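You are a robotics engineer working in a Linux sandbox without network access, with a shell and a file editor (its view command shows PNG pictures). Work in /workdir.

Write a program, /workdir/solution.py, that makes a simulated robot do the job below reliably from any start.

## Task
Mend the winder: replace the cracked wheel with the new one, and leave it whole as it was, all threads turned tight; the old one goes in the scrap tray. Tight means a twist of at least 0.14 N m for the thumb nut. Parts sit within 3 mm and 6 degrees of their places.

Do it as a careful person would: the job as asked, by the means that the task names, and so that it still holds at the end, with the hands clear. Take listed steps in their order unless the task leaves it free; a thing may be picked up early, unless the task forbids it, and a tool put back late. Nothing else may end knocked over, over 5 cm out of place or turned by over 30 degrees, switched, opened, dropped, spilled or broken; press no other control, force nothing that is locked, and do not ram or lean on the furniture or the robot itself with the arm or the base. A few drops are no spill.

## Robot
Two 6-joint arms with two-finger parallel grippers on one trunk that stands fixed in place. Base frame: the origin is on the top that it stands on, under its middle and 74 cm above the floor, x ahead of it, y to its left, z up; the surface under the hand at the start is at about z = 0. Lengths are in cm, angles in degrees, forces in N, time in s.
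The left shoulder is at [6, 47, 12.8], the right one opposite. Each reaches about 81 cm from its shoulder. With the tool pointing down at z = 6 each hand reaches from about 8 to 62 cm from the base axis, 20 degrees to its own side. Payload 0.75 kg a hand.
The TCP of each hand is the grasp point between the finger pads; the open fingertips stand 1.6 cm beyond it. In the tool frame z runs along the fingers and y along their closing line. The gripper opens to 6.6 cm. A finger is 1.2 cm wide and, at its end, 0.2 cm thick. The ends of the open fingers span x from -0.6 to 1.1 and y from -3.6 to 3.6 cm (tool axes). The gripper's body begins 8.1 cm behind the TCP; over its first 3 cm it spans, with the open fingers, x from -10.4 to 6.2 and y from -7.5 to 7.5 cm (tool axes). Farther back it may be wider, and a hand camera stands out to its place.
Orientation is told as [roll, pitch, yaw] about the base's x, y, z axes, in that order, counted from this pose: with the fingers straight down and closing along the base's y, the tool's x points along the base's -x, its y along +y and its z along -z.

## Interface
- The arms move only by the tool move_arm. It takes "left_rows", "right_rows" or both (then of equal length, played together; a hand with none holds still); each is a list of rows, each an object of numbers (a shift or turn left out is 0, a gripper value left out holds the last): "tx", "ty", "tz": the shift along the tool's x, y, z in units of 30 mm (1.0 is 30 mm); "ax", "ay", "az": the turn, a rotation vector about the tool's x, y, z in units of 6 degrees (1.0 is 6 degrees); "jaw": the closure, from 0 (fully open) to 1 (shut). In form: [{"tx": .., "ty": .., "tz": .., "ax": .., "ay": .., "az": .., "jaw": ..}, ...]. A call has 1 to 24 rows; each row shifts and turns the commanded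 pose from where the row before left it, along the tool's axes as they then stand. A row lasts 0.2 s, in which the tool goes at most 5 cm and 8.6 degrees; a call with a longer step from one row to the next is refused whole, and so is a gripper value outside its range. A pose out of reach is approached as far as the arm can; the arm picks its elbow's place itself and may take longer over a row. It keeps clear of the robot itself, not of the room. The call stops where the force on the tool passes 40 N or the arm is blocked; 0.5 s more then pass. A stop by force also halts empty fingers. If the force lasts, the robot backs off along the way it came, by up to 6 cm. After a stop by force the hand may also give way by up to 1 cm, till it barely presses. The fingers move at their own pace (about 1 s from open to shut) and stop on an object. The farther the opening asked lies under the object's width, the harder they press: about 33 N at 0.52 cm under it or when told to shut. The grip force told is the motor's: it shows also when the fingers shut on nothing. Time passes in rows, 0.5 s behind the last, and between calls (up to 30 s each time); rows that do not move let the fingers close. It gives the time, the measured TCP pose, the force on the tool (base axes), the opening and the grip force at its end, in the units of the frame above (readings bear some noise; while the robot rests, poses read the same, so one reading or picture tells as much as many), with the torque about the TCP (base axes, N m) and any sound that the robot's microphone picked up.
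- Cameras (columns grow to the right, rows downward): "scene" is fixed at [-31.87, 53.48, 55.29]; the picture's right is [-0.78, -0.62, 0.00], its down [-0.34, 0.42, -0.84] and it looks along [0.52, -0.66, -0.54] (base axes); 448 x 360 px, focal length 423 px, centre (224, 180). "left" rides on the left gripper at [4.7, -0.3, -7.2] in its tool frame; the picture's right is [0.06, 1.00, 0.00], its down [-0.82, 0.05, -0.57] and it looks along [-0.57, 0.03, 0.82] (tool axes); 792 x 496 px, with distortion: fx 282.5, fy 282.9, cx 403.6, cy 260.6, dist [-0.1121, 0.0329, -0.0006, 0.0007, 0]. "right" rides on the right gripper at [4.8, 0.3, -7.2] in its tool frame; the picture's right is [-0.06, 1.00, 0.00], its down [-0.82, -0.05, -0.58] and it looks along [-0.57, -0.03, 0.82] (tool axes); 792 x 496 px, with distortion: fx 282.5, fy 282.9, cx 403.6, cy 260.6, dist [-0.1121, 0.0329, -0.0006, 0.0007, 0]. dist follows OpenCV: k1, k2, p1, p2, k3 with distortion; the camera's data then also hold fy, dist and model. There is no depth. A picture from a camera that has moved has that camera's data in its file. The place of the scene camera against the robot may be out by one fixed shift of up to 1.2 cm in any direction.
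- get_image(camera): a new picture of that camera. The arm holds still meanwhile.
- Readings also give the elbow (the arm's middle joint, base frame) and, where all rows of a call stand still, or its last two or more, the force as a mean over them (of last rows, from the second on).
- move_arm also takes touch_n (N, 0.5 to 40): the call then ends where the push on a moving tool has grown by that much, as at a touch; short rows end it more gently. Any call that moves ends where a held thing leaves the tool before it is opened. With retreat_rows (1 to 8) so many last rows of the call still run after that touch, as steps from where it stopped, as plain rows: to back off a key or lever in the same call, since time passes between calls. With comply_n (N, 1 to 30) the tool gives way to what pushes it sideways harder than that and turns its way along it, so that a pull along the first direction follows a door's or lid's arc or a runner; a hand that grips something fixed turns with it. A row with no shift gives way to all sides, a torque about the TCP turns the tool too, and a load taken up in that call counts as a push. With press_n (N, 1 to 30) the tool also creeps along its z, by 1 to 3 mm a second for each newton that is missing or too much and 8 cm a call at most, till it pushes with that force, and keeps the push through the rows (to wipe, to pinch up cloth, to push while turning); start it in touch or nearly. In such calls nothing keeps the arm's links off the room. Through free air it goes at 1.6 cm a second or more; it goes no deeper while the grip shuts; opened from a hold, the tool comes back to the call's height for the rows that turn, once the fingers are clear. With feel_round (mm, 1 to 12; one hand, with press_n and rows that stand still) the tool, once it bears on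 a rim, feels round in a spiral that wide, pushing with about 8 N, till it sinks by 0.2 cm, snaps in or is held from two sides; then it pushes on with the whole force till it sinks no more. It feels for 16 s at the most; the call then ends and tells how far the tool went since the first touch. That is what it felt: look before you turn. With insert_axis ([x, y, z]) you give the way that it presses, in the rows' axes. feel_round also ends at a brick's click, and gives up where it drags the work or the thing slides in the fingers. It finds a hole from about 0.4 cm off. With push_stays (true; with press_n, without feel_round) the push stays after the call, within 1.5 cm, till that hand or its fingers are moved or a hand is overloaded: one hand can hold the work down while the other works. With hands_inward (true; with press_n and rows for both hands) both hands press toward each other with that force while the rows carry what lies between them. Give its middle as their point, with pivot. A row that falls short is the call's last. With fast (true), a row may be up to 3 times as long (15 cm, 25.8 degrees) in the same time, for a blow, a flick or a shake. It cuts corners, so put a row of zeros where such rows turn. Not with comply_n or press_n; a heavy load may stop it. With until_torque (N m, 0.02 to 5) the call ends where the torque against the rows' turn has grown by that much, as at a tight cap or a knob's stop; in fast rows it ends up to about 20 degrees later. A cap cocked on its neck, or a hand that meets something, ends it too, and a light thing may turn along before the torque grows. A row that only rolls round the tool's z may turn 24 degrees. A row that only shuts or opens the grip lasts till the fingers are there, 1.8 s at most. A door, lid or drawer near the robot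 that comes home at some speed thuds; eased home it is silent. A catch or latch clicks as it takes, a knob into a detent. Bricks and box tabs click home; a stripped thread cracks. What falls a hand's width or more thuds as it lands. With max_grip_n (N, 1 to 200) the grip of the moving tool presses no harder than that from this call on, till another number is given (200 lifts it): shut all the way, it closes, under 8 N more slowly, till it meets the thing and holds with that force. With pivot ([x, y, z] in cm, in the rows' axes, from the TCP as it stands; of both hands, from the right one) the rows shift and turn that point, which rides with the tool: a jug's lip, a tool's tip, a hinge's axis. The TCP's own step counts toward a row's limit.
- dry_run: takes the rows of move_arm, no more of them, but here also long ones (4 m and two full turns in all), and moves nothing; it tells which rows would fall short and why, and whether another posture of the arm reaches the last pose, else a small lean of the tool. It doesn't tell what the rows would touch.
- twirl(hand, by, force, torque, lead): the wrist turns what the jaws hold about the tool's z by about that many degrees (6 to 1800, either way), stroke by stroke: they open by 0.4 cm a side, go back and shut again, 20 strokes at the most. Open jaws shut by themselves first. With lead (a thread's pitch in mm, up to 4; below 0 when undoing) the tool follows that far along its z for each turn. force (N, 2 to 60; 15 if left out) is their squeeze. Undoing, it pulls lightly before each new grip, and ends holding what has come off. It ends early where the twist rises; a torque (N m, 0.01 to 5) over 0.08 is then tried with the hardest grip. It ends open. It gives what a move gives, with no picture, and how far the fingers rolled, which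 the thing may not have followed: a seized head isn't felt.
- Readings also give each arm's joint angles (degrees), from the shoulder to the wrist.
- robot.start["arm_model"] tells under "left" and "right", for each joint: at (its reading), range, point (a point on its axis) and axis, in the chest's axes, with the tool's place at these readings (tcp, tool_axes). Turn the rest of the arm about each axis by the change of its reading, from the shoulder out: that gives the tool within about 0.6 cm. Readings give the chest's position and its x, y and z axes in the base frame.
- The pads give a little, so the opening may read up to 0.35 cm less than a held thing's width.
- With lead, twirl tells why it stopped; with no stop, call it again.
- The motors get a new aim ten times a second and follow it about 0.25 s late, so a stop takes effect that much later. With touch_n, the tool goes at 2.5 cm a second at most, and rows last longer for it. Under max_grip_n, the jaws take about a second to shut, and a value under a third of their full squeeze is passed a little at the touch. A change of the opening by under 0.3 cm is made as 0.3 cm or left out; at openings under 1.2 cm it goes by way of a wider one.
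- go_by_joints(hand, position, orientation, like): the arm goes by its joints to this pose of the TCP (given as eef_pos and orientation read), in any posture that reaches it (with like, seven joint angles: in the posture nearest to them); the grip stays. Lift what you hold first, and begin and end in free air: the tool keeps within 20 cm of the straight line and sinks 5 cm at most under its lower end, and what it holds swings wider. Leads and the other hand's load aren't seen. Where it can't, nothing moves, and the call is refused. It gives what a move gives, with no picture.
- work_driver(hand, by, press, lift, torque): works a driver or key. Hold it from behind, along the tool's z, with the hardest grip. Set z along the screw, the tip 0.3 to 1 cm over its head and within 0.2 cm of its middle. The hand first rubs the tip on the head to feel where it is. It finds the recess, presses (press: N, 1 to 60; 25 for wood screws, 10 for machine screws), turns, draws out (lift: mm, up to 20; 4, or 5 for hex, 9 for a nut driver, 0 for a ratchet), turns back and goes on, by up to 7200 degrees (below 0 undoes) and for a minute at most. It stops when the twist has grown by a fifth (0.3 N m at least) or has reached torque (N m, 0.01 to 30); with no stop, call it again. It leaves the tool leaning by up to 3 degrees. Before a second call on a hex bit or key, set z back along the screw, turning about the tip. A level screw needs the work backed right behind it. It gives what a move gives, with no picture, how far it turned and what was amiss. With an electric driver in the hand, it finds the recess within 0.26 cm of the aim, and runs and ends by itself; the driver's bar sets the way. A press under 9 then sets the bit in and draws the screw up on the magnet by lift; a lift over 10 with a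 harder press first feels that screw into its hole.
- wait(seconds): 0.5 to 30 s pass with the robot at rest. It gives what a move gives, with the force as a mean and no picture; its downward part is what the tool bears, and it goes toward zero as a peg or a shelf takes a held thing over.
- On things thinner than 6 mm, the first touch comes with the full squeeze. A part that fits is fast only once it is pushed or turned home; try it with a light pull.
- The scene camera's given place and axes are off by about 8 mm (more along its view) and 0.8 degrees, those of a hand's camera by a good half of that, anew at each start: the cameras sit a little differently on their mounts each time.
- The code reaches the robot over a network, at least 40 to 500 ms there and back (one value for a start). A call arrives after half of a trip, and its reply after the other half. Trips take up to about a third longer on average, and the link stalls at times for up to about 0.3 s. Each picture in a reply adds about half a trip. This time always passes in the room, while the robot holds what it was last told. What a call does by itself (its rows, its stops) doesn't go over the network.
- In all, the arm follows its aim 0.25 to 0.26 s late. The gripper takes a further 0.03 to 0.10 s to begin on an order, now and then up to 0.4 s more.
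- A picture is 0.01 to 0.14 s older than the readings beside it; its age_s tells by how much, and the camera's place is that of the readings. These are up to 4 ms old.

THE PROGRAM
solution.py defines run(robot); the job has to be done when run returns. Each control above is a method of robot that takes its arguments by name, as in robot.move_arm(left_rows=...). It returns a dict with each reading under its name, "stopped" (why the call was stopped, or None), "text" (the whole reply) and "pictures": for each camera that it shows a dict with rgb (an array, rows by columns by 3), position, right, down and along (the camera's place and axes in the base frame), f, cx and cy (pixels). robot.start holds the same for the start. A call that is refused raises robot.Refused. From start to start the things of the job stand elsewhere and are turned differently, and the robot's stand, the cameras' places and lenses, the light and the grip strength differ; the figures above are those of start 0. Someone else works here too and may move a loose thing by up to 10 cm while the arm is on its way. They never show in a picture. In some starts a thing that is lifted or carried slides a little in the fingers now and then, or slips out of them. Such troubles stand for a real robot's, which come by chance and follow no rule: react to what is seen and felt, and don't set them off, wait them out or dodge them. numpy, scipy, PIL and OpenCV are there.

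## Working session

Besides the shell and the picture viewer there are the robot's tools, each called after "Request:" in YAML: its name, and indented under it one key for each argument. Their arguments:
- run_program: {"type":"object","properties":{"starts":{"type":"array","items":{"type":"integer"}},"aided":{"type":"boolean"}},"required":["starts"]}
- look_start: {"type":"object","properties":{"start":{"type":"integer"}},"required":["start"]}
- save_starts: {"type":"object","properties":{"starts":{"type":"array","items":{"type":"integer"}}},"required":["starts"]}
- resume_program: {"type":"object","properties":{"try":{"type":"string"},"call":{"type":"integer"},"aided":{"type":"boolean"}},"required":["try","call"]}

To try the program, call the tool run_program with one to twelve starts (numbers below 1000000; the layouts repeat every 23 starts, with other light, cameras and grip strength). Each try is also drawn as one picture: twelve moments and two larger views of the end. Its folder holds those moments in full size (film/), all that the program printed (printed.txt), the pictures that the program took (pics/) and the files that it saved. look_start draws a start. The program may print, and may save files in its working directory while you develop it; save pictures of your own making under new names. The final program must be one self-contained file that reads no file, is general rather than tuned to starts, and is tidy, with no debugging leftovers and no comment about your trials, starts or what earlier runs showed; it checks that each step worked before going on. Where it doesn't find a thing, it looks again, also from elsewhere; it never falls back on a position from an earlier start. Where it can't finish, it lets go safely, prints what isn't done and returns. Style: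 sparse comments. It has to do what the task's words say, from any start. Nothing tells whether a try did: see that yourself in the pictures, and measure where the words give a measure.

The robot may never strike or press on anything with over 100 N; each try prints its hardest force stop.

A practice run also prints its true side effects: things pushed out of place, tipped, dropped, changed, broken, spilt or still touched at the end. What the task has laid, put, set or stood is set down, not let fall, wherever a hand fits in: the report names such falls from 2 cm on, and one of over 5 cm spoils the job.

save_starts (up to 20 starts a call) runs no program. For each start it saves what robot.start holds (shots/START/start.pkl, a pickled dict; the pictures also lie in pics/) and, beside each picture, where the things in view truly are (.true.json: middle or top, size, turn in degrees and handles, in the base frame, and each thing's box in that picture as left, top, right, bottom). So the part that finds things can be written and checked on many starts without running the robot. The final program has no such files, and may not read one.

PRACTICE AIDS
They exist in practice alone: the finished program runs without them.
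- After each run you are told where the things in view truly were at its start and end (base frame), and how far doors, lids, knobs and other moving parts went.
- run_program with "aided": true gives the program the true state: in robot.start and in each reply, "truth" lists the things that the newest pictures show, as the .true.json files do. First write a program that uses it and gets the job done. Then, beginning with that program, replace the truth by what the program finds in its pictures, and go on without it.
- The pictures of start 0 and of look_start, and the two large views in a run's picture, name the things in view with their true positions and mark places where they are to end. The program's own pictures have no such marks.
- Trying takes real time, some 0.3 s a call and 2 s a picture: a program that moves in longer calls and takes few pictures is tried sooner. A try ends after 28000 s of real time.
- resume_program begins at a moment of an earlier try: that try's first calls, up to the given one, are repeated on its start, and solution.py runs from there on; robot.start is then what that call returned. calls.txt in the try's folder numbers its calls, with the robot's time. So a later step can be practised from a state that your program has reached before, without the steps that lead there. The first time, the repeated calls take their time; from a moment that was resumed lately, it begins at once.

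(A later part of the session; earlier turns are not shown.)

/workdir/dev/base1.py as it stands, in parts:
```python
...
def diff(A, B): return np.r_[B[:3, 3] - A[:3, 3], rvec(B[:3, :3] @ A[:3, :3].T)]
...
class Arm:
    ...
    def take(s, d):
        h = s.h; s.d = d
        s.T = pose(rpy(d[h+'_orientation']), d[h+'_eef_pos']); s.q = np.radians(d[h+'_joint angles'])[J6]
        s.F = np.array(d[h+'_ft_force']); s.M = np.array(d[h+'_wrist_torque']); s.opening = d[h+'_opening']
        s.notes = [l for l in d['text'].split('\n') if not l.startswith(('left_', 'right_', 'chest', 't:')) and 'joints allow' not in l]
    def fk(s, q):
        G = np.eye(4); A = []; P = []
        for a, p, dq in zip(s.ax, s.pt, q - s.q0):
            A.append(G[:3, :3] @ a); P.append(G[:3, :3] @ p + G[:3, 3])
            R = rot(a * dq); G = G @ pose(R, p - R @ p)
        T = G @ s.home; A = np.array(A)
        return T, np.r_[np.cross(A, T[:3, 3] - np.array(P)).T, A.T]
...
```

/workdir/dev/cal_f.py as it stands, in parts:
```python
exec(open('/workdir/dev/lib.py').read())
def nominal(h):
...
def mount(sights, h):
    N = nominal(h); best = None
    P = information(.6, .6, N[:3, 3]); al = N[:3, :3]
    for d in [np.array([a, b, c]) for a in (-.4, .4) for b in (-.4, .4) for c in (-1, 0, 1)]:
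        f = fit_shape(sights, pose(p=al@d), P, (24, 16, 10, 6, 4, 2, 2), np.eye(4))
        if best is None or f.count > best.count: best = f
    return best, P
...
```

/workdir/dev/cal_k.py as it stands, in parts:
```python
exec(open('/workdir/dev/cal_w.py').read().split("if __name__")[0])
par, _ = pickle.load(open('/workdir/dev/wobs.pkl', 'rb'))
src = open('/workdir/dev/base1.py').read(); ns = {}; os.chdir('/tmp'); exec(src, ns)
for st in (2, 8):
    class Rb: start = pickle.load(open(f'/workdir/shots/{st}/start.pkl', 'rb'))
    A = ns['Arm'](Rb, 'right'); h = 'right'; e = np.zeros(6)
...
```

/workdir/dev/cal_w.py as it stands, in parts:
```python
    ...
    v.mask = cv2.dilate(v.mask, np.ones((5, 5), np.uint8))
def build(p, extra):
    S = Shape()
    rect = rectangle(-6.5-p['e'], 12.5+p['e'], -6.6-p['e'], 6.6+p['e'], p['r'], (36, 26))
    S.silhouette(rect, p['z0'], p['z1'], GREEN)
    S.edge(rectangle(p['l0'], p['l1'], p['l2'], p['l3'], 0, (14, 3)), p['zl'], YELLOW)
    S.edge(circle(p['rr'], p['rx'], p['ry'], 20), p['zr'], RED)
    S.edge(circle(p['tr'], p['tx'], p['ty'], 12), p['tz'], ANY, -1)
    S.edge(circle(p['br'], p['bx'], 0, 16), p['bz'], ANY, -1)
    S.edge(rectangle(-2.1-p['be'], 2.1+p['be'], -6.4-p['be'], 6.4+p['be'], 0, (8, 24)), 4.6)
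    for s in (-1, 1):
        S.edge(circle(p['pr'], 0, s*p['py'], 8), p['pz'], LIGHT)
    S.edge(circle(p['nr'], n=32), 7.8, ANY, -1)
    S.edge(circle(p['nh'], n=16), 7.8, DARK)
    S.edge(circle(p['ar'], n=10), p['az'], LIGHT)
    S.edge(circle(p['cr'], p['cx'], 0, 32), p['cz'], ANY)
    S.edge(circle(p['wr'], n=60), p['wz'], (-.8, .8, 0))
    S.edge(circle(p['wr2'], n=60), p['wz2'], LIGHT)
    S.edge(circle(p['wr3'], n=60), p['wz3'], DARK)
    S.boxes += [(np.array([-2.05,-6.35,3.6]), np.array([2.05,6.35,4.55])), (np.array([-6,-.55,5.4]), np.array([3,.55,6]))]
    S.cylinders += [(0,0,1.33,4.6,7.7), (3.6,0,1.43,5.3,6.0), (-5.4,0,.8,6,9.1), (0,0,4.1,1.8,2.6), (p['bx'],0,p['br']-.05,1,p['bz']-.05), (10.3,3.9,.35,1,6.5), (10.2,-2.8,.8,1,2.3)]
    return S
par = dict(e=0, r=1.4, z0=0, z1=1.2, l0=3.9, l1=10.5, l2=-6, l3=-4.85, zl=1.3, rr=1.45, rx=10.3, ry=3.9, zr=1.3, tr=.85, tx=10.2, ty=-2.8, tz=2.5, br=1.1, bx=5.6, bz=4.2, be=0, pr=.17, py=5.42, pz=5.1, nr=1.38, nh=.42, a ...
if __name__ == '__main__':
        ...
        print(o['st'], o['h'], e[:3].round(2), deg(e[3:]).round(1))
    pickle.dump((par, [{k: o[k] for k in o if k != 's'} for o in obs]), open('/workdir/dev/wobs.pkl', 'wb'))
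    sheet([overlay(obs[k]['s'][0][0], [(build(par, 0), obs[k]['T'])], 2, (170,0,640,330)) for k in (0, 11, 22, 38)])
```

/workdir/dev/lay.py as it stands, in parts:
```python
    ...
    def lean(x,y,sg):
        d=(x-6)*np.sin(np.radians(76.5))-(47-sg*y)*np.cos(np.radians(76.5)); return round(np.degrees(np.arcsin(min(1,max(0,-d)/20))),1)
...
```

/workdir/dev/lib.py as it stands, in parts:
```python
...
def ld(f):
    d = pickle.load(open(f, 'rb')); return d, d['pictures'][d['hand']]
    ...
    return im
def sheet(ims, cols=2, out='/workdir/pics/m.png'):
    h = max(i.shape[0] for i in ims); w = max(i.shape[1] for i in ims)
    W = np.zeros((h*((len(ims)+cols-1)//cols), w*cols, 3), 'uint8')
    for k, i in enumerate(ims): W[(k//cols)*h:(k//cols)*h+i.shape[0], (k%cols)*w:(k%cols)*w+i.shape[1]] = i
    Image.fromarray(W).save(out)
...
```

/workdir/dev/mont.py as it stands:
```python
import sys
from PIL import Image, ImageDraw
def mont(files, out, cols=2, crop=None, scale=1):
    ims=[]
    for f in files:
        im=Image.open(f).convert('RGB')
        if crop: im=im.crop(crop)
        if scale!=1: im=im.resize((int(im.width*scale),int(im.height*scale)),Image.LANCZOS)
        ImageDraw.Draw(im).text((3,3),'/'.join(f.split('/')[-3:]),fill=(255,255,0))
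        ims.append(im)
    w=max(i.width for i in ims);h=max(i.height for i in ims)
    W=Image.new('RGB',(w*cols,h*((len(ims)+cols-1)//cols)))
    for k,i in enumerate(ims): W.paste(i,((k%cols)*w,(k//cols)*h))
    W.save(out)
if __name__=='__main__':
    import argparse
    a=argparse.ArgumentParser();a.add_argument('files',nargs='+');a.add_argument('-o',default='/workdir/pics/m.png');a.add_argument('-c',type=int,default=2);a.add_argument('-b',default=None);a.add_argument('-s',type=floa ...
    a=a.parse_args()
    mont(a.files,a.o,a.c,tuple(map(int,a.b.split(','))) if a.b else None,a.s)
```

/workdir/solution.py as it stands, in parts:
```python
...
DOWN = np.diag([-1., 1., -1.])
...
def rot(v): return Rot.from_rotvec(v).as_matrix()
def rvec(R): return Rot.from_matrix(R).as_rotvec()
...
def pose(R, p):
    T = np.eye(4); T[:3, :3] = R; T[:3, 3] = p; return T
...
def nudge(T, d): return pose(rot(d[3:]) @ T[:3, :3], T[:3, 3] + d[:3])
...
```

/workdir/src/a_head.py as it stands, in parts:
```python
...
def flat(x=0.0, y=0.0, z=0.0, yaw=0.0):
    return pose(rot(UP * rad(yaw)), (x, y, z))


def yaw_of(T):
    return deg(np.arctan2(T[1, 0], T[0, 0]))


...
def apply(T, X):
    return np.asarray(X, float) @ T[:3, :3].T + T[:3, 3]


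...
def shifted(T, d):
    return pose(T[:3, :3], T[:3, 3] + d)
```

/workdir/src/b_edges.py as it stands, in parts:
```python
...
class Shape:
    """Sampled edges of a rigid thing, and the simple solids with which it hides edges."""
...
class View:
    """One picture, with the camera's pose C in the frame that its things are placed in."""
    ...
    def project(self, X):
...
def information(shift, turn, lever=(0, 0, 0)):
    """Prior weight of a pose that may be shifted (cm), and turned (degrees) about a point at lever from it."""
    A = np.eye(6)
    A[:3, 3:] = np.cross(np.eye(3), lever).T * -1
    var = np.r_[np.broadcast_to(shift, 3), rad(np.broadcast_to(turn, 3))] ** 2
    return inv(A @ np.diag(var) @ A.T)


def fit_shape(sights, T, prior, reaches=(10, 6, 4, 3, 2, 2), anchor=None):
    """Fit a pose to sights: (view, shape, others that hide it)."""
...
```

```bash
cd /workdir && cat > dev/stiff.py <<'E'
exec(open('/workdir/dev/lib.py').read())
src = open('/workdir/dev/base1.py').read(); ns = {}; os.chdir('/tmp'); exec(src, ns)
rows=[]
for run in glob.glob('/workdir/runs/01[01]_start*'):
    st=int(run.split('start')[1])
    class Rb: start = pickle.load(open(f'/workdir/shots/{st}/start.pkl', 'rb'))
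    for h in ('left','right'):
        A = ns['Arm'](Rb, h); L=[];Tq=[]
        for f in sorted(glob.glob(run+'/*.pkl')):
            d,c=ld(f)
            if d['hand']!=h: continue
            A.take(d['read']); F,J=A.fk(A.q); lag=deg(np.linalg.solve(J,diff(A.T,d['cmd'])))
            tau=J.T@np.r_[A.F/100,A.M]
            L.append(lag);Tq.append(tau); rows.append((st,h,lag,tau))
        if L:
            L=np.array(L);Tq=np.array(Tq)
            out=[]
            for j in range(6):
                k,b=np.polyfit(Tq[:,j],L[:,j],1); out.append(f'{k:6.2f} {b:5.2f} ({np.std(L[:,j]-k*Tq[:,j]-b):.2f})')
            print(st,h,len(L),' | '.join(out))
import matplotlib; matplotlib.use('Agg'); import matplotlib.pyplot as plt
f,ax=plt.subplots(2,3,figsize=(15,8))
for j,a in enumerate(ax.flat): a.scatter([r[3][j] for r in rows],[r[2][j] for r in rows],c=[r[0] for r in rows],s=10)
plt.savefig('/workdir/pics/m.png')
E
python dev/stiff.py
```

```text
8 right 13  -0.11 -0.19 (0.29) |   0.27 -0.35 (0.61) |  -0.18  0.17 (0.50) |  -0.95  0.44 (0.30) |   0.03  0.01 (0.35) |  -3.74 -0.17 (0.18)
19 left 9  -0.23  0.06 (0.07) |  -0.38  0.53 (0.38) |  -0.05 -0.28 (0.18) |  -2.61  0.25 (0.41) |  -0.12  0.16 (0.17) |  -5.56  0.11 (0.37)
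19 right 9  -0.08  0.01 (0.12) |  -0.09  0.19 (0.27) |  -0.16 -0.01 (0.21) |  -1.03  0.28 (0.38) |  -0.13  0.16 (0.21) |  -4.23 -0.06 (0.23)
2 left 9   0.13  0.11 (0.09) |   0.07  0.44 (0.33) |  -0.18 -0.21 (0.24) |  -2.51  0.21 (0.35) |  -0.12  0.31 (0.19) |  -4.26  0.11 (0.50)
2 right 9  -0.17 -0.12 (0.06) |  -0.12  0.26 (0.34) |  -0.07 -0.06 (0.28) |  -2.72  0.05 (0.33) |  -0.09  0.10 (0.21) |  -1.61 -0.24 (0.24)
2 right 13  -0.33 -0.03 (0.21) |   0.23 -0.21 (0.62) |  -0.18  0.14 (0.38) |  -1.36  0.25 (0.27) |   0.07 -0.05 (0.34) |  -4.63  0.15 (0.13)
0 left 9  -0.10  0.03 (0.04) |  -0.14  0.35 (0.19) |  -0.13 -0.03 (0.15) |  -4.36  0.36 (0.32) |  -0.12  0.12 (0.12) |  -4.53  0.19 (0.42)
0 right 9  -0.57 -0.30 (0.17) |   0.04  0.15 (0.22) |  -0.17 -0.04 (0.09) |  -2.78  0.33 (0.24) |  -0.02  0.12 (0.14) |  -3.83 -0.30 (0.19)
8 left 9  -0.05  0.18 (0.11) |  -0.10 -0.02 (0.16) |  -0.22  0.50 (0.24) |  -2.31  0.25 (0.33) |  -0.05 -0.31 (0.15) |  -4.01  0.22 (0.42)
8 right 9  -0.59 -0.19 (0.14) |  -0.04  0.01 (0.18) |  -0.06  0.11 (0.09) |  -2.27  0.29 (0.15) |  -0.32  0.23 (0.21) |  -2.87 -0.17 (0.10)Traceback (most recent call last):
  File "/workdir/dev/stiff.py", line 21, in <module>
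    import matplotlib; matplotlib.use('Agg'); import matplotlib.pyplot as plt
    ^^^^^^^^^^^^^^^^^
ModuleNotFoundError: No module named 'matplotlib'
```

```bash
cd /workdir && cat > src/c_shapes.py <<'E'


# ---------------------------------------------------------------- the things

def finger_shape(opening):
    S = Shape()
    for s in (-1, 1):
        for a, b, out, n in (((-0.08, -0.006, 1.607), (0.62, -0.006, 1.607), (0, 0, 1), 5),
                             ((-0.273, 0.016, 1.35), (-2.351, 0.599, -4.3), (-1, 0, 0), 30),
                             ((0.866, 0.3, 1.3), (1.453, 1.655, -1.7), (0, 1, 0), 16),
                             ((2.354, 1.1, -4.327), (2.51, 2.6, -4.327), (1, 0, 1), 12)):
            a, b = (np.add(p, (0, opening / 2, 0)) * (1, s, 1) for p in (a, b))
            S.add(np.linspace(a, b, n), np.multiply(out, (1, s, 1)), (b - a) / norm(b - a), DARK)
    return S


def mask_fingers(view, tool, opening):
    blade = [(-0.4, -0.03, 1.7), (0.8, -0.03, 1.7), (0.8, 0.25, 1.7), (-0.4, 0.25, 1.7), (-2.7, 0.6, -5),
             (2.1, 0.6, -4), (2.1, 2.9, -4), (-2.7, 3, -5)]
    knuckle = [(2.4, 0.5, -4.2), (2.6, 4.2, -4.2), (3.1, 0.5, -5), (3.1, 4.2, -5), (-2, 0.7, -6), (-2, 4.2, -6), (2.5, 4.2, -6)]
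    for s in (-1, 1):
        for hull in (blade, knuckle):
            X = np.add(hull, (0, opening / 2, 0)) * (1, s, 1)
            X = (X[:, None] + X[None]).reshape(-1, 3) / 2
            cv2.fillConvexPoly(view.mask, cv2.convexHull(view.project(apply(tool, X)).astype(np.int32)), 1)
    view.mask = cv2.dilate(view.mask, np.ones((5, 5), np.uint8))
E
cat > src/d_arm.py <<'E'


# ---------------------------------------------------------------- the arms

JOINTS = [0, 1, 3, 4, 5, 6]
SLACK = rad([0.27, 0.72, 0.42, 0.2, 0.22, 0.35])
SWING_LIMIT = rad(76.0)
OPEN = 6.6
ROW = ('tx', 'ty', 'tz', 'ax', 'ay', 'az')


def line(A, B, step=3.0, turn=7.0):
    d = diff(A, B)
    about = abs(deg(d[3:] @ A[:3, 2]))
    across = deg(norm(np.cross(d[3:], A[:3, 2])))
    n = int(max(1, np.ceil(norm(d[:3]) / step), np.ceil(np.hypot(about, across) / turn)))
    return [nudge(A, d * (k + 1) / n) for k in range(n)]


class Arm:
    """One arm. T is the true tool pose: the readings, corrected by joint offsets that the camera measures."""

    def __init__(self, robot, side):
        self.robot, self.side, self.sign = robot, side, 1 if side == 'left' else -1
        model, chest = robot.start['arm_model'][side], np.array(robot.start['chest position'])
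        self.q = self.zero = rad(model['at'])[JOINTS]
        self.limits = rad(model['range'])[JOINTS]
        self.points = np.array(model['point'])[JOINTS] + chest
        self.axes = np.array(model['axis'])[JOINTS]
        self.axes /= norm(self.axes, axis=1)[:, None]
        self.home = pose(Rotation.from_matrix(np.array(model['tool_axes']).T).as_matrix(), model['tcp'] + chest)
        right, along = np.array([0.06 * self.sign, 0.9982, 0]), np.array([-0.574, 0.0345 * self.sign, 0.818])
        self.mount = pose(Rotation.from_matrix(np.c_[right, np.cross(along, right), along]).as_matrix(),
                          (4.745, -0.28 * self.sign, -7.175))
        self.offset = np.zeros(6)
        self.read(robot.start)
        self.aim = self.q.copy()

    def chain(self, q):
        """Tool pose and Jacobian at joint angles q."""
        G, axes, points = np.eye(4), [], []
        for axis, point, R in zip(self.axes, self.points, rot(self.axes * (q - self.zero)[:, None])):
            axes.append(G[:3, :3] @ axis)
            points.append(apply(G, point))
            G = G @ pose(R, point - R @ point)
        T, axes = G @ self.home, np.array(axes)
        return T, np.r_[np.cross(axes, T[:3, 3] - np.array(points)).T, axes.T]

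    def solve(self, T, q):
        for _ in range(40):
            F, J = self.chain(q)
            step = np.linalg.solve(J, diff(F, T))
            q = q + step * min(1, 0.4 / max(abs(step).max(), 1e-9))
            if abs(step).max() < 1e-4:
                break
        return q

    def read(self, reply):
        side = self.side
        turn = Rotation.from_euler('xyz', reply[side + '_orientation'], degrees=True).as_matrix()
        self.q = self.solve(pose(turn @ DOWN, reply[side + '_eef_pos']), rad(reply[side + '_joint angles'])[JOINTS])
        self.force, self.torque = np.array(reply[side + '_ft_force']), np.array(reply[side + '_wrist_torque'])
        self.opening, self.squeeze = reply[side + '_opening'], reply[side + '_grip_force']
        self.reply = reply

    @property
    def T(self):
        return self.chain(self.q + self.offset)[0]

    def correct(self, T):
        self.offset = self.solve(T, self.q + self.offset) - self.q

    def rows(self, aims):
        rows, last = [], self.chain(self.aim)[0]
        for aim in aims:
            T = self.chain(aim)[0]
            step = inv(last) @ T
            rows.append(dict(zip(ROW, map(float, np.r_[step[:3, 3] / 3, deg(rvec(step[:3, :3])) / 6]))))
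            last = T
        return rows

    def send(self, rows, **options):
        self.read(self.robot.move_arm(**{self.side + '_rows': rows}, **options))
        return bool(self.reply['stopped']) or 'out of reach' in self.reply['text']

    def follow(self, poses, free=True, **options):
        """Go through true poses, leading each joint by its frictional slack. False if the move was cut short."""
        q, aims, leads = self.q, [], []
        start, lead = self.q, np.zeros(6)
        for T in poses:
            q = self.solve(T, q + self.offset) - self.offset
            lead = np.clip(lead + (q - start) / rad(0.12), -1, 1)
            start = q
            aims.append(q + lead * SLACK)
            leads.append(lead)
        for k in range(0, len(aims), 24):
            if self.send(self.rows(aims[k:k + 24]), **options):
                self.aim = self.q.copy()
                return False
            self.aim = aims[k:k + 24][-1]
        if free:
            lag = self.aim - self.q
            miss = np.where(abs(lead) == 1, lag - lead * SLACK, lag - np.clip(lag, -SLACK, SLACK))
            self.aim = self.aim - 0.5 * miss - 0.5 * (miss - np.clip(miss, -rad(0.4), rad(0.4)))
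        return True

    def move(self, T, step=3.0, **options):
        return self.follow(line(self.T, T, step), **options)

    def settle(self, T, within=0.07, tries=6, point=(0, 0, 0)):
        for _ in range(tries):
            e = apply(T, point) - apply(self.T, point)
            if norm(e * (1, 1, 0.5)) < within and deg(norm(diff(self.T, T)[3:])) < 1:
                return True
            self.move(T)
        return False

    def jaws(self, opening, newtons=200):
        self.send([dict(jaw=float(np.clip(1 - opening / OPEN, 0, 1)))], max_grip_n=newtons)

    def look(self):
        view = View(self.robot.get_image(camera=self.side)['pictures'][self.side], self.T @ self.mount)
        mask_fingers(view, self.T, self.opening)
        return view

    def calibrate(self, pic):
        """Find the camera's true mount from the outline of the fingers."""
        sights = [(View(pic, self.mount), finger_shape(self.opening), [])]
        prior = information(0.6, 0.6, self.mount[:3, 3])
        guesses = [pose(p=self.mount[:3, :3] @ (a, b, c)) for a in (-0.4, 0.4) for b in (-0.4, 0.4) for c in (-1, 0, 1)]
        best = max((fit_shape(sights, T, prior, (24, 16, 10, 6, 4, 2, 2), np.eye(4)) for T in guesses), key=lambda f: f.count)
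        if best.support > 0.6:
            self.mount = inv(best.T) @ self.mount
        return best.support > 0.6


def hand(point, yaw, lean=(0, 0, 0)):
    """Tool pose with the fingers down, closing across the direction yaw, then tipped by the rotation vector lean."""
    return pose(rot(lean) @ rot(UP * rad(yaw)) @ DOWN, point)
E
cat > dev/hook.py <<'E'


# ---- dev hooks
import pickle as _pk, time as _time
_LOG = open('log.txt', 'w')
np.set_printoptions(suppress=True, linewidth=220, precision=2)
def log(*a): print(*a, file=_LOG, flush=True)
_N = [0]
def _ori(T): return Rotation.from_matrix(T[:3, :3] @ DOWN).as_euler('xyz', degrees=True).round(1)
def _notes(r): return [l for l in r['text'].split('\n') if l and not l.startswith(('left_', 'right_', 'chest', 't:')) and 'joints allow' not in l]
_read = Arm.read
def _rd(s, r):
    _read(s, r)
    if 'truth' in r: s.truth = r['truth']
    log(f"   [{r['t']:.0f}] {s.side[0]}", s.T[:3, 3].round(2), _ori(s.T), 'F', s.force, 'M', s.torque, 'op', s.opening, s.squeeze, r['stopped'] or '', *(_notes(r) if r['t'] else []))
Arm.read = _rd
def _look(s):
    r = s.robot.get_image(camera=s.side); pic = r['pictures'][s.side]
    view = View(pic, s.T @ s.mount); mask_fingers(view, s.T, s.opening); _N[0] += 1
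    if 'truth' in r: s.truth = r['truth']
    _pk.dump(dict(pic=pic, T=s.T, mount=s.mount, opening=s.opening, q=s.q, offset=s.offset, side=s.side, truth=r.get('truth'), t=s.reply['t']), open(f'v{_N[0]:03d}.pkl', 'wb'))
    log('   look', _N[0], s.side); view.n = _N[0]
    return view
Arm.look = _look
E
python - <<'E'
import pickle
par,_=pickle.load(open('/workdir/dev/wobs.pkl','rb')); print({k:round(float(v),3) for k,v in par.items()})
s=open('/workdir/dev/cal_w.py').read()
b=s[s.index('def build'):s.index('par = dict')]
open('/workdir/dev/tmpw.py','w').write('\n'+b+'WPAR = '+repr({k:round(float(v),3) for k,v in par.items()})+'\nWINDER = build(WPAR, 0)\n')
E
cat >> dev/tmpw.py <<'E'
def truth(a, name):
    return [t for t in a.truth if t['name'] == name and 'centre' in t][0]
def locate(a, W, S=None, wide=False):
    S = S or WINDER; v = a.look(); P = information(1., 4., a.T[:3, 3] - W[:3, 3]); g = (-.7, 0, .7) if wide else (0,)
    f = max([fit_shape([(v, S, [])], shifted(W, (x, y, 0)), P, (20, 14, 10, 6, 4, 3, 2) if wide else (8, 6, 4, 3, 2), W) for x in g for y in g], key=lambda f: f.count)
    T = W @ inv(f.T) @ a.T; e = diff(a.T, T); a.correct(T)
    log('locate', round(f.support, 2), e[:3], deg(e[3:]), 'offset', deg(a.offset)); return v
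def setup(robot):
    L, R = Arm(robot, 'left'), Arm(robot, 'right')
    for a in (L, R): log(a.calibrate(robot.start['pictures'][a.side]))
    t = truth(R, 'thumb nut'); W = flat(*t['centre'][:2], 0, t['yaw'])
    return L, R, W
E
cat > dev/t1.py <<'E'
def run(robot):
    L, R, W = setup(robot)
    L.move(hand((26, 30, 27), 0)); a = R; c = W[:3, 3]; y = yaw_of(W) + 90
    a.move(hand((24, -10, 22), y)); a.move(hand(c + (0, 0, 13), y)); locate(a, W, wide=True)
    a.settle(hand(c + (0, 0, 13), y + 90)); locate(a, W)
    a.jaws(4.2)
    a.settle(hand(c + (0, 0, 10.5), y + 90)); locate(a, W)
    a.settle(hand(c + (0, 0, 8.3), y + 90)); locate(a, W)
    a.jaws(0, 15); a.look()
    for k in range(6):
        a.read(robot.twirl(hand='right', by=-360, force=15, lead=-2)); a.aim = a.q.copy(); a.look()
        log([t for t in a.truth if t['name'] in ('thumb nut', 'crank', 'bobbin winder')])
        if a.opening < 2.9: break
E
cat > dev/mk.sh <<'E'
#!/bin/bash
cd /workdir; cat src/*.py dev/hook.py "$@" > solution.py; python -m py_compile solution.py
E
chmod +x dev/mk.sh; dev/mk.sh dev/tmpw.py dev/t1.py
```

```text
{'e': -0.019, 'r': 1.427, 'z0': 0.0, 'z1': 1.296, 'l0': 3.891, 'l1': 10.509, 'l2': -5.952, 'l3': -4.835, 'zl': 1.436, 'rr': 1.299, 'rx': 10.196, 'ry': 3.806, 'zr': 1.428, 'tr': 0.799, 'tx': 9.992, 'ty': -2.794, 'tz': 2.932, 'br': 1.034, 'bx': 5.431, 'bz': 4.282, 'be': -0.014, 'pr': 0.145, 'py': 5.39, 'pz': 5.133, 'nr': 1.343, 'nh': 0.44, 'ar': 0.29, 'az': 7.699, 'cr': 1.468, 'cx': 3.585, 'cz': 6.261, 'wr': 4.2, 'wz': 2.769, 'wr2': 3.698, 'wz2': 3.05, 'wr3': 3.292, 'wz3': 3.075}
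```

Request:
run_program:
  starts: [0]
  aided: true

```text
start 0: the program ran to its end; ended at 446 s after 31 calls; force stops 0; side effects: none; picture: runs/012_start0/film.png
truly, at the start (base frame, cm): bobbin winder middle [18.2, -2.5, 3.8], turned -94.0 degrees; new wheel middle [18.9, -24.2, 2.5], turned -16.0 degrees; bearing bridge middle [18.4, 0.5, 4.1], turned -94.0 degrees; crank middle [18.4, 1.1, 7.2], turned -94.0 degrees; thumb nut middle [18.4, 0.5, 7.0], turned -94.0 degrees; cracked wheel middle [18.4, 0.5, 3.5], turned -94.0 degrees; scrap tray top [14.7, 21.3, 0.4], turned -63.0 degrees; winder leaflet middle [39.1, -4.1, 13.3], turned -97.0 degrees; spare wheel board middle [14.9, -21.3, 1.0], turned -106.0 degrees; scrap tray middle [14.7, 21.3, 1.3], turned -63.0 degrees
truly, at the end (base frame, cm): bobbin winder middle [18.2, -2.5, 3.8], turned -94.0 degrees; new wheel middle [18.9, -24.2, 2.5], turned -16.0 degrees; bearing bridge middle [18.3, 0.5, 4.1], turned -94.0 degrees; crank middle [18.6, 1.0, 7.2], turned -118.0 degrees; thumb nut middle [18.4, 0.5, 7.1], turned 53.0 degrees; cracked wheel middle [18.3, 0.5, 3.5], turned -99.0 degrees; scrap tray top [14.7, 21.3, 0.4], turned -63.0 degrees; winder leaflet middle [39.1, -4.1, 13.3], turned -97.0 degrees; scrap tray middle [14.7, 21.3, 1.3], turned -63.0 degrees; spare wheel board middle [14.9, -21.3, 1.0], turned -106.0 degrees
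```

```bash
cd /workdir && cut -c1-330 runs/012_start0/log.txt; python dev/mont.py $(ls runs/012_start0/pics/*right.png | tail -n +4 | head -6) -c 3 -b 200,60,620,400 -s 1.5
```

```text
   [0] l [33.32 11.87 27.04] [ 1.1  0.8 -0.3] F [-0.1 -0.1  0.2] M [0.04 0.03 0.  ] op 6.59 0.1 
   [0] r [ 30.68 -17.45  26.6 ] [-0.9  0.8  0.3] F [-0.3  0.6 -0.2] M [-0.02  0.02  0.  ] op 6.59 0.1 
True
True
   [3] l [25.88 30.01 27.15] [-0.6 -0.3 -0. ] F [ 2.9 -3.7  2.6] M [-0.02 -0.1   0.1 ] op 6.59 0.1 
   [5] r [23.94 -9.96 21.63] [-0.9  0.1 -3.9] F [-1.2 -2.   0.8] M [-0.08  0.02  0.09] op 6.59 0.0 
   [7] r [18.37  0.5  12.97] [-0.3 -0.4 -4.2] F [-1.7 -9.3 -1.9] M [-0.09  0.01  0.11] op 6.59 0.1 
   look 1 right
locate 0.97 [-0.12  0.29  0.08] [ 0.74 -0.5  -2.37] offset [ 0.35 -0.1   0.01 -0.32 -0.73  2.77]
   [12] r [18.46  0.33 13.  ] [-0.3  0.3 86. ] F [-2.7 -6.1 -2.9] M [ 0.09 -0.01 -0.09] op 6.59 0.0 
   [14] r [18.49  0.6  13.06] [-0.2 -0.2 86.1] F [ -2.8 -10.   -1.7] M [-0.1  -0.01 -0.05] op 6.59 0.1 
   [15] r [18.44  0.41 13.04] [-0.   0.4 85.9] F [0.5 1.7 0.2] M [ 0.09 -0.1   0.06] op 6.59 0.0 
   [16] r [18.44  0.55 12.96] [ 0.  -0.1 86.1] F [ 2.6 11.6  2.2] M [-0.11  0.05 -0.08] op 6.59 0.1 
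   look 2 right
locate 0.92 [-0.02 -0.15 -0.  ] [-0.41 -0.08  0.09] offset [ 0.4  -0.15  0.1  -0.5  -0.4   2.75]
   [19] r [18.43  0.38 12.97] [-0.2  0.3 86.2] F [ 1.3  5.6 -0.3] M [ 0.12 -0.01  0.03] op 4.19 0.0 
   [20] r [18.33  0.54 10.49] [ 0.1 -0.1 86.1] F [0.2 1.3 1.8] M [-0.09 -0.04  0.  ] op 4.19 0.1 
   [21] r [18.42  0.35 10.44] [-0.1  0.5 86. ] F [-1.7 -6.9 -2.6] M [0.11 0.07 0.01] op 4.19 0.1 
   [23] r [18.47  0.66 10.53] [-0.2 -0.4 85.8] F [2.1 9.  0.5] M [-0.1  -0.04 -0.04] op 4.19 0.1 
   [24] r [18.38  0.44 10.48] [ 0.   0.2 86.1] F [1.3 6.9 0.7] M [ 0.07 -0.06 -0.11] op 4.19 0.0 
   look 3 right
locate 0.94 [-0.01 -0.02 -0.07] [-0.26  0.11 -0.  ] offset [ 0.39  0.04 -0.07 -0.47 -0.14  2.74]
   [26] r [18.43  0.46  8.35] [-0.1  0.2 85.9] F [-0.1  0.9  2. ] M [-0.06  0.1   0.07] op 4.19 0.0 
   look 4 right
locate 0.91 [ 0.03  0.08 -0.02] [ 0.14 -0.06  0.04] offset [ 0.4   0.11 -0.15 -0.49 -0.28  2.71]
   [29] r [18.38  0.56  8.19] [-0.   0.1 85.7] F [-0.2  0.6  4.4] M [-0.03 -0.02 -0.08] op 2.78 12.4 
   look 5 right
   [94] r [18.29  0.42  8.09] [   0.7   -1.1 -111.7] F [0.4 1.8 0.3] M [ 0.06 -0.04  0.01] op 6.43 0.2  fingers rolled: -111.0 strokes: 6
   look 6 right
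[{'name': 'bobbin winder', 'centre': [18.2, -2.5, 3.8], 'size': [19.0, 13.2, 7.6], 'yaw': -94.0, 'tilt': 0, 'foot_top_z': [0.0, 7.6]}, {'name': 'crank', 'centre': [18.4, 1.1, 7.2], 'size': [11.2, 3.0, 3.8], 'yaw': -94.0, 'tilt': 0, 'foot_top_z': [5.3, 9.1]}, {'name': 'thumb nut', 'centre': [18.4, 0.5, 7.1], 'size': [2.8, 2.8, 1.
   [168] r [18.28  0.58  8.42] [  2.2   0.7 166.1] F [-1.  -0.5  1.4] M [-0.11 -0.04 -0.01] op 6.59 0.0  fingers rolled: -3.0 strokes: 3
   look 7 right
[{'name': 'bobbin winder', 'centre': [18.2, -2.5, 3.8], 'size': [19.0, 13.2, 7.6], 'yaw': -94.0, 'tilt': 0, 'foot_top_z': [0.0, 7.6]}, {'name': 'crank', 'centre': [18.4, 1.0, 7.2], 'size': [11.2, 3.0, 3.8], 'yaw': -95.0, 'tilt': 0, 'foot_top_z': [5.3, 9.1]}, {'name': 'thumb nut', 'centre': [18.4, 0.5, 7.1], 'size': [2.8, 2.8, 1.
   [238] r [18.24  0.69  7.09] [   2.    -2.6 -110.9] F [-0.4 -5.2  1.4] M [ 0.1  -0.1  -0.01] op 6.56 0.0  fingers rolled: -63.0 strokes: 4
   look 8 right
[{'name': 'bobbin winder', 'centre': [18.2, -2.5, 3.8], 'size': [19.0, 13.2, 7.6], 'yaw': -94.0, 'tilt': 0, 'foot_top_z': [0.0, 7.6]}, {'name': 'crank', 'centre': [18.4, 1.0, 7.2], 'size': [11.2, 3.0, 3.8], 'yaw': -95.0, 'tilt': 0, 'foot_top_z': [5.3, 9.1]}, {'name': 'thumb nut', 'centre': [18.4, 0.5, 7.1], 'size': [2.8, 2.8, 1.
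   [301] r [18.1   0.41  7.67] [   4.2   -0.4 -156.4] F [-1.  -0.2  0.2] M [-0.12 -0.02 -0.06] op 6.59 0.0  fingers rolled: -3.0 strokes: 2
   look 9 right
[{'name': 'bobbin winder', 'centre': [18.2, -2.5, 3.8], 'size': [19.0, 13.2, 7.6], 'yaw': -94.0, 'tilt': 0, 'foot_top_z': [0.0, 7.6]}, {'name': 'crank', 'centre': [18.6, 1.0, 7.2], 'size': [11.2, 3.0, 3.8], 'yaw': -116.0, 'tilt': 0, 'foot_top_z': [5.3, 9.1]}, {'name': 'thumb nut', 'centre': [18.4, 0.5, 7.1], 'size': [2.8, 2.8, 1
   [373] r [18.03  0.42  6.53] [   3.3   -4.  -110. ] F [-0.5 -3.7 -0.4] M [0.09 0.04 0.01] op 6.59 0.0  fingers rolled: -3.0 strokes: 3
   look 10 right
[{'name': 'bobbin winder', 'centre': [18.2, -2.5, 3.8], 'size': [19.0, 13.2, 7.6], 'yaw': -94.0, 'tilt': 0, 'foot_top_z': [0.0, 7.6]}, {'name': 'crank', 'centre': [18.6, 1.0, 7.2], 'size': [11.2, 3.0, 3.8], 'yaw': -117.0, 'tilt': 0, 'foot_top_z': [5.3, 9.1]}, {'name': 'thumb nut', 'centre': [18.4, 0.5, 7.1], 'size': [2.8, 2.8, 1
   [444] r [18.09  0.57  6.48] [   3.8   -4.8 -109.9] F [ 0.  -3.1 -0.7] M [ 0.03 -0.03  0.02] op 6.59 0.1  fingers rolled: -3.0 strokes: 3
   look 11 right
[{'name': 'bobbin winder', 'centre': [18.2, -2.5, 3.8], 'size': [19.0, 13.2, 7.6], 'yaw': -94.0, 'tilt': 0, 'foot_top_z': [0.0, 7.6]}, {'name': 'crank', 'centre': [18.6, 1.0, 7.2], 'size': [11.2, 3.0, 3.8], 'yaw': -118.0, 'tilt': 0, 'foot_top_z': [5.3, 9.1]}, {'name': 'thumb nut', 'centre': [18.4, 0.5, 7.1], 'size': [2.8, 2.8, 1
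```

View /workdir/pics/m.png

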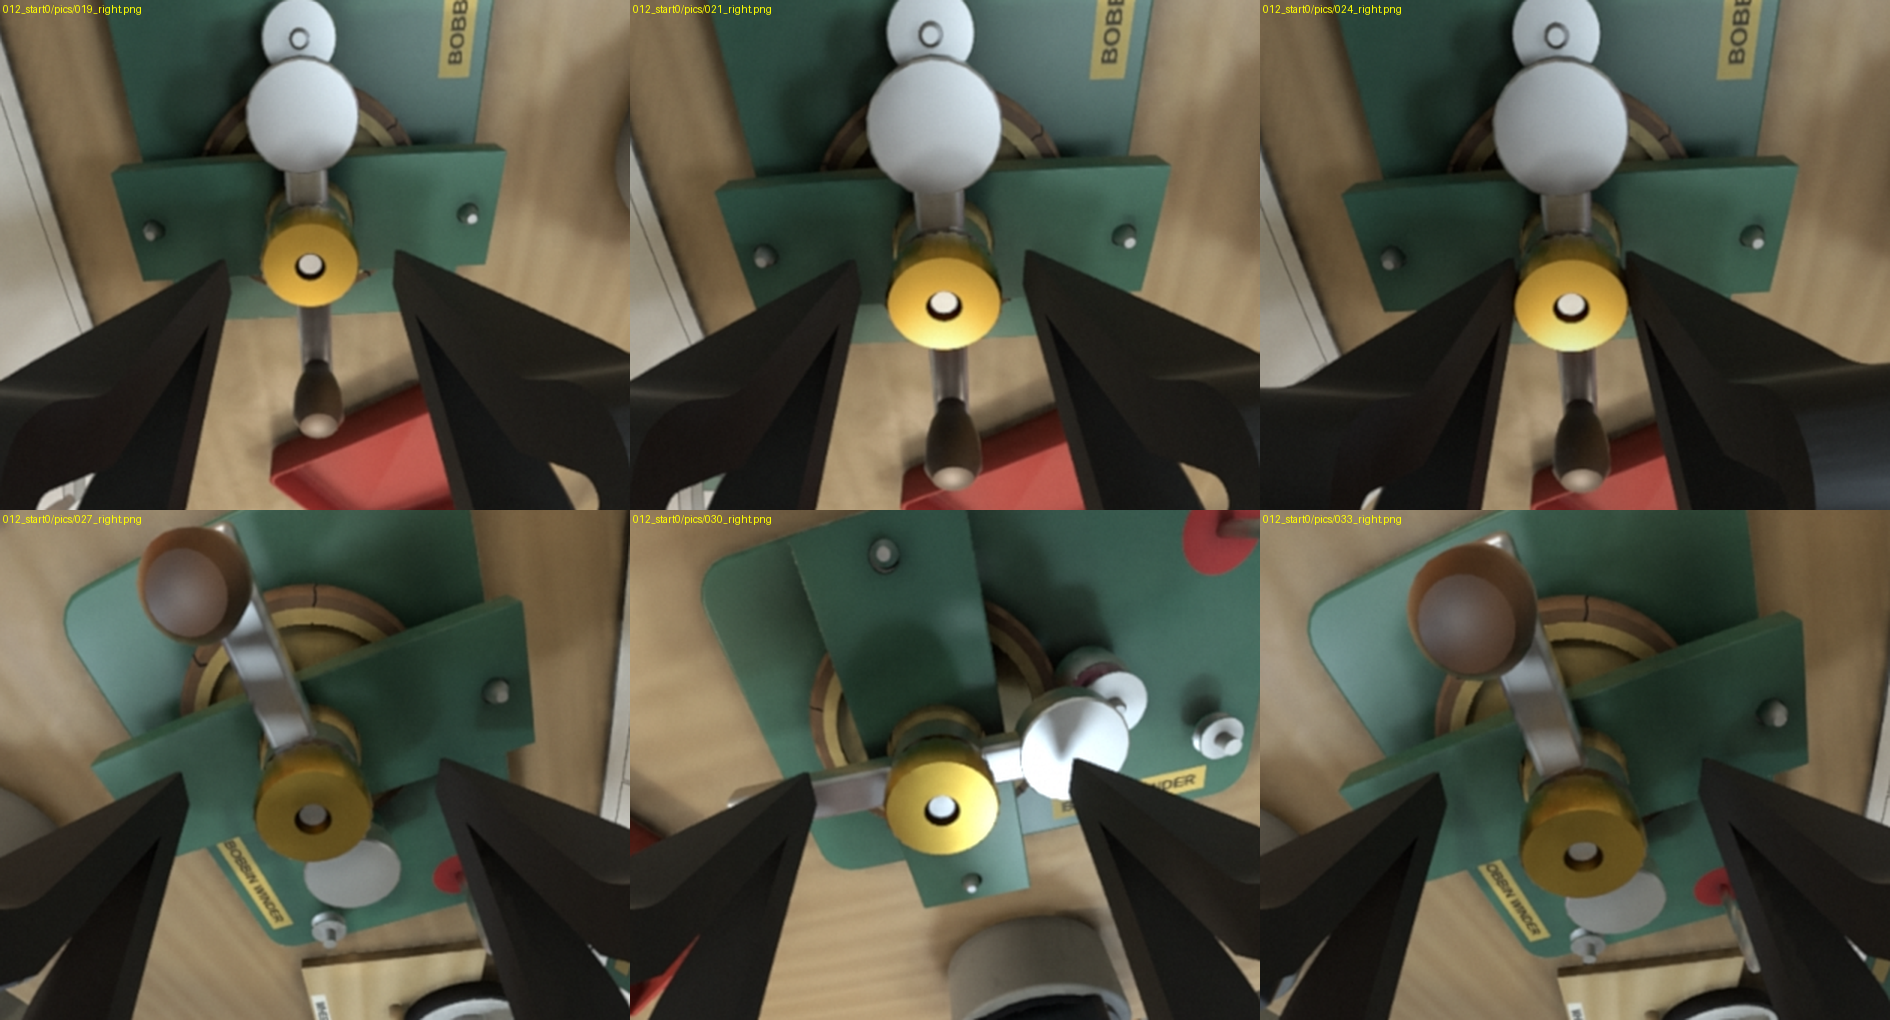

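```bash
cd /workdir && ls -la --time-style=full-iso runs/012_start0 | awk '{print $7,$9}' | head -20; grep -o "'thumb nut'[^}]*" runs/012_start0/log.txt
cat > dev/t1.py <<'E'
def tr(a, *names): log([(t['name'], t['centre'], t['yaw'], t['tilt'], t['foot_top_z']) for t in a.truth if t['name'] in names and 'centre' in t])
def run(robot):
    L, R, W = setup(robot)
    L.move(hand((26, 30, 27), 0)); a = R; c = W[:3, 3]; y = yaw_of(W) + 90
    a.move(hand((24, -10, 22), y)); a.move(hand(c + (0, 0, 13), y)); locate(a, W, wide=True)
    a.jaws(3.9)
    a.settle(hand(c + (0, 0, 10.5), y)); locate(a, W)
    z = 8.3
    for k in range(14):
        a.move(hand(c + (0, 0, z), y + 90)) if k else None
        a.settle(hand(c + (0, 0, z), y), tries=2)
        a.jaws(0, 25)
        for m in range(4 if k == 0 else 1):
            n = 4 if k == 0 else 1
            a.move(hand(c + (0, 0, z + .05*(m+1)/n), y + 170*(m+1)/n), free=False)
        a.move(hand(c + (0, 0, z + .6), y + 170), free=False)
        v = a.look(); tr(a, 'thumb nut', 'crank', 'bobbin winder'); t = truth(a, 'thumb nut')
        if a.T[2, 3] > z + .4: break
        a.move(hand(c + (0, 0, z + .05), y + 170), free=False)
        a.jaws(3.9); z = t['foot_top_z'][1] + .5
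    a.move(hand(c + (0, 0, 13), y + 170)); a.look(); tr(a, 'thumb nut', 'crank', 'bobbin winder')
E
dev/mk.sh dev/tmpw.py dev/t1.py
```

```text
 
15:00:29.972073572 .
14:49:00.216104548 ..
00:00:00.000000000 calls.txt
15:00:29.956073573 film
00:00:00.000000000 film.png
15:00:12.089019041 log.txt
15:00:12.042989701 pics
14:49:00.576104532 printed.txt
14:49:00.229330076 solution.py
14:49:13.190327332 v001.pkl
14:49:28.488103278 v002.pkl
14:49:41.012447308 v003.pkl
14:49:44.487218527 v004.pkl
14:49:51.523657194 v005.pkl
14:51:44.454292898 v006.pkl
14:53:23.203946457 v007.pkl
14:54:36.245893526 v008.pkl
14:56:09.945912863 v009.pkl
14:58:05.619590395 v010.pkl
'thumb nut', 'centre': [18.4, 0.5, 7.1], 'size': [2.8, 2.8, 1.5], 'yaw': -11.0, 'tilt': 0, 'foot_top_z': [6.3, 7.8]
'thumb nut', 'centre': [18.4, 0.5, 7.1], 'size': [2.8, 2.8, 1.5], 'yaw': -11.0, 'tilt': 0, 'foot_top_z': [6.3, 7.8]
'thumb nut', 'centre': [18.4, 0.5, 7.1], 'size': [2.8, 2.8, 1.5], 'yaw': 50.0, 'tilt': 0, 'foot_top_z': [6.3, 7.8]
'thumb nut', 'centre': [18.4, 0.5, 7.1], 'size': [2.8, 2.8, 1.5], 'yaw': 52.0, 'tilt': 0, 'foot_top_z': [6.3, 7.8]
'thumb nut', 'centre': [18.4, 0.5, 7.1], 'size': [2.8, 2.8, 1.5], 'yaw': 53.0, 'tilt': 0, 'foot_top_z': [6.3, 7.8]
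'thumb nut', 'centre': [18.4, 0.5, 7.1], 'size': [2.8, 2.8, 1.5], 'yaw': 53.0, 'tilt': 0, 'foot_top_z': [6.3, 7.8]
```

Request:
run_program:
  starts: [0]
  aided: true

```text
start 0: the program ran to its end; ended at 333 s after 150 calls; force stops 0; side effects: winder nut is still touched; picture: runs/013_start0/film.png
truly, at the start (base frame, cm): bobbin winder middle [18.2, -2.5, 3.8], turned -94.0 degrees; new wheel middle [18.9, -24.2, 2.5], turned -16.0 degrees; bearing bridge middle [18.4, 0.5, 4.1], turned -94.0 degrees; crank middle [18.4, 1.1, 7.2], turned -94.0 degrees; thumb nut middle [18.4, 0.5, 7.0], turned -94.0 degrees; cracked wheel middle [18.4, 0.5, 3.5], turned -94.0 degrees; scrap tray top [14.7, 21.3, 0.4], turned -63.0 degrees; winder leaflet middle [39.1, -4.1, 13.3], turned -97.0 degrees; spare wheel board middle [14.9, -21.3, 1.0], turned -106.0 degrees; scrap tray middle [14.7, 21.3, 1.3], turned -63.0 degrees
truly, at the end (base frame, cm): bobbin winder middle [18.1, -2.5, 3.8], turned -93.0 degrees; new wheel middle [18.9, -24.2, 2.5], turned -16.0 degrees; bearing bridge middle [18.3, 0.5, 4.1], turned -93.0 degrees; crank middle [18.4, 1.0, 7.2], turned -93.0 degrees; thumb nut middle [18.6, 0.6, 11.1], turned 110.0 degrees; cracked wheel middle [18.3, 0.5, 3.5], turned -93.0 degrees; scrap tray top [14.7, 21.3, 0.4], turned -63.0 degrees; winder leaflet middle [39.1, -4.1, 13.3], turned -97.0 degrees; scrap tray middle [14.7, 21.3, 1.3], turned -63.0 degrees; spare wheel board middle [14.9, -21.3, 1.0], turned -106.0 degrees
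```

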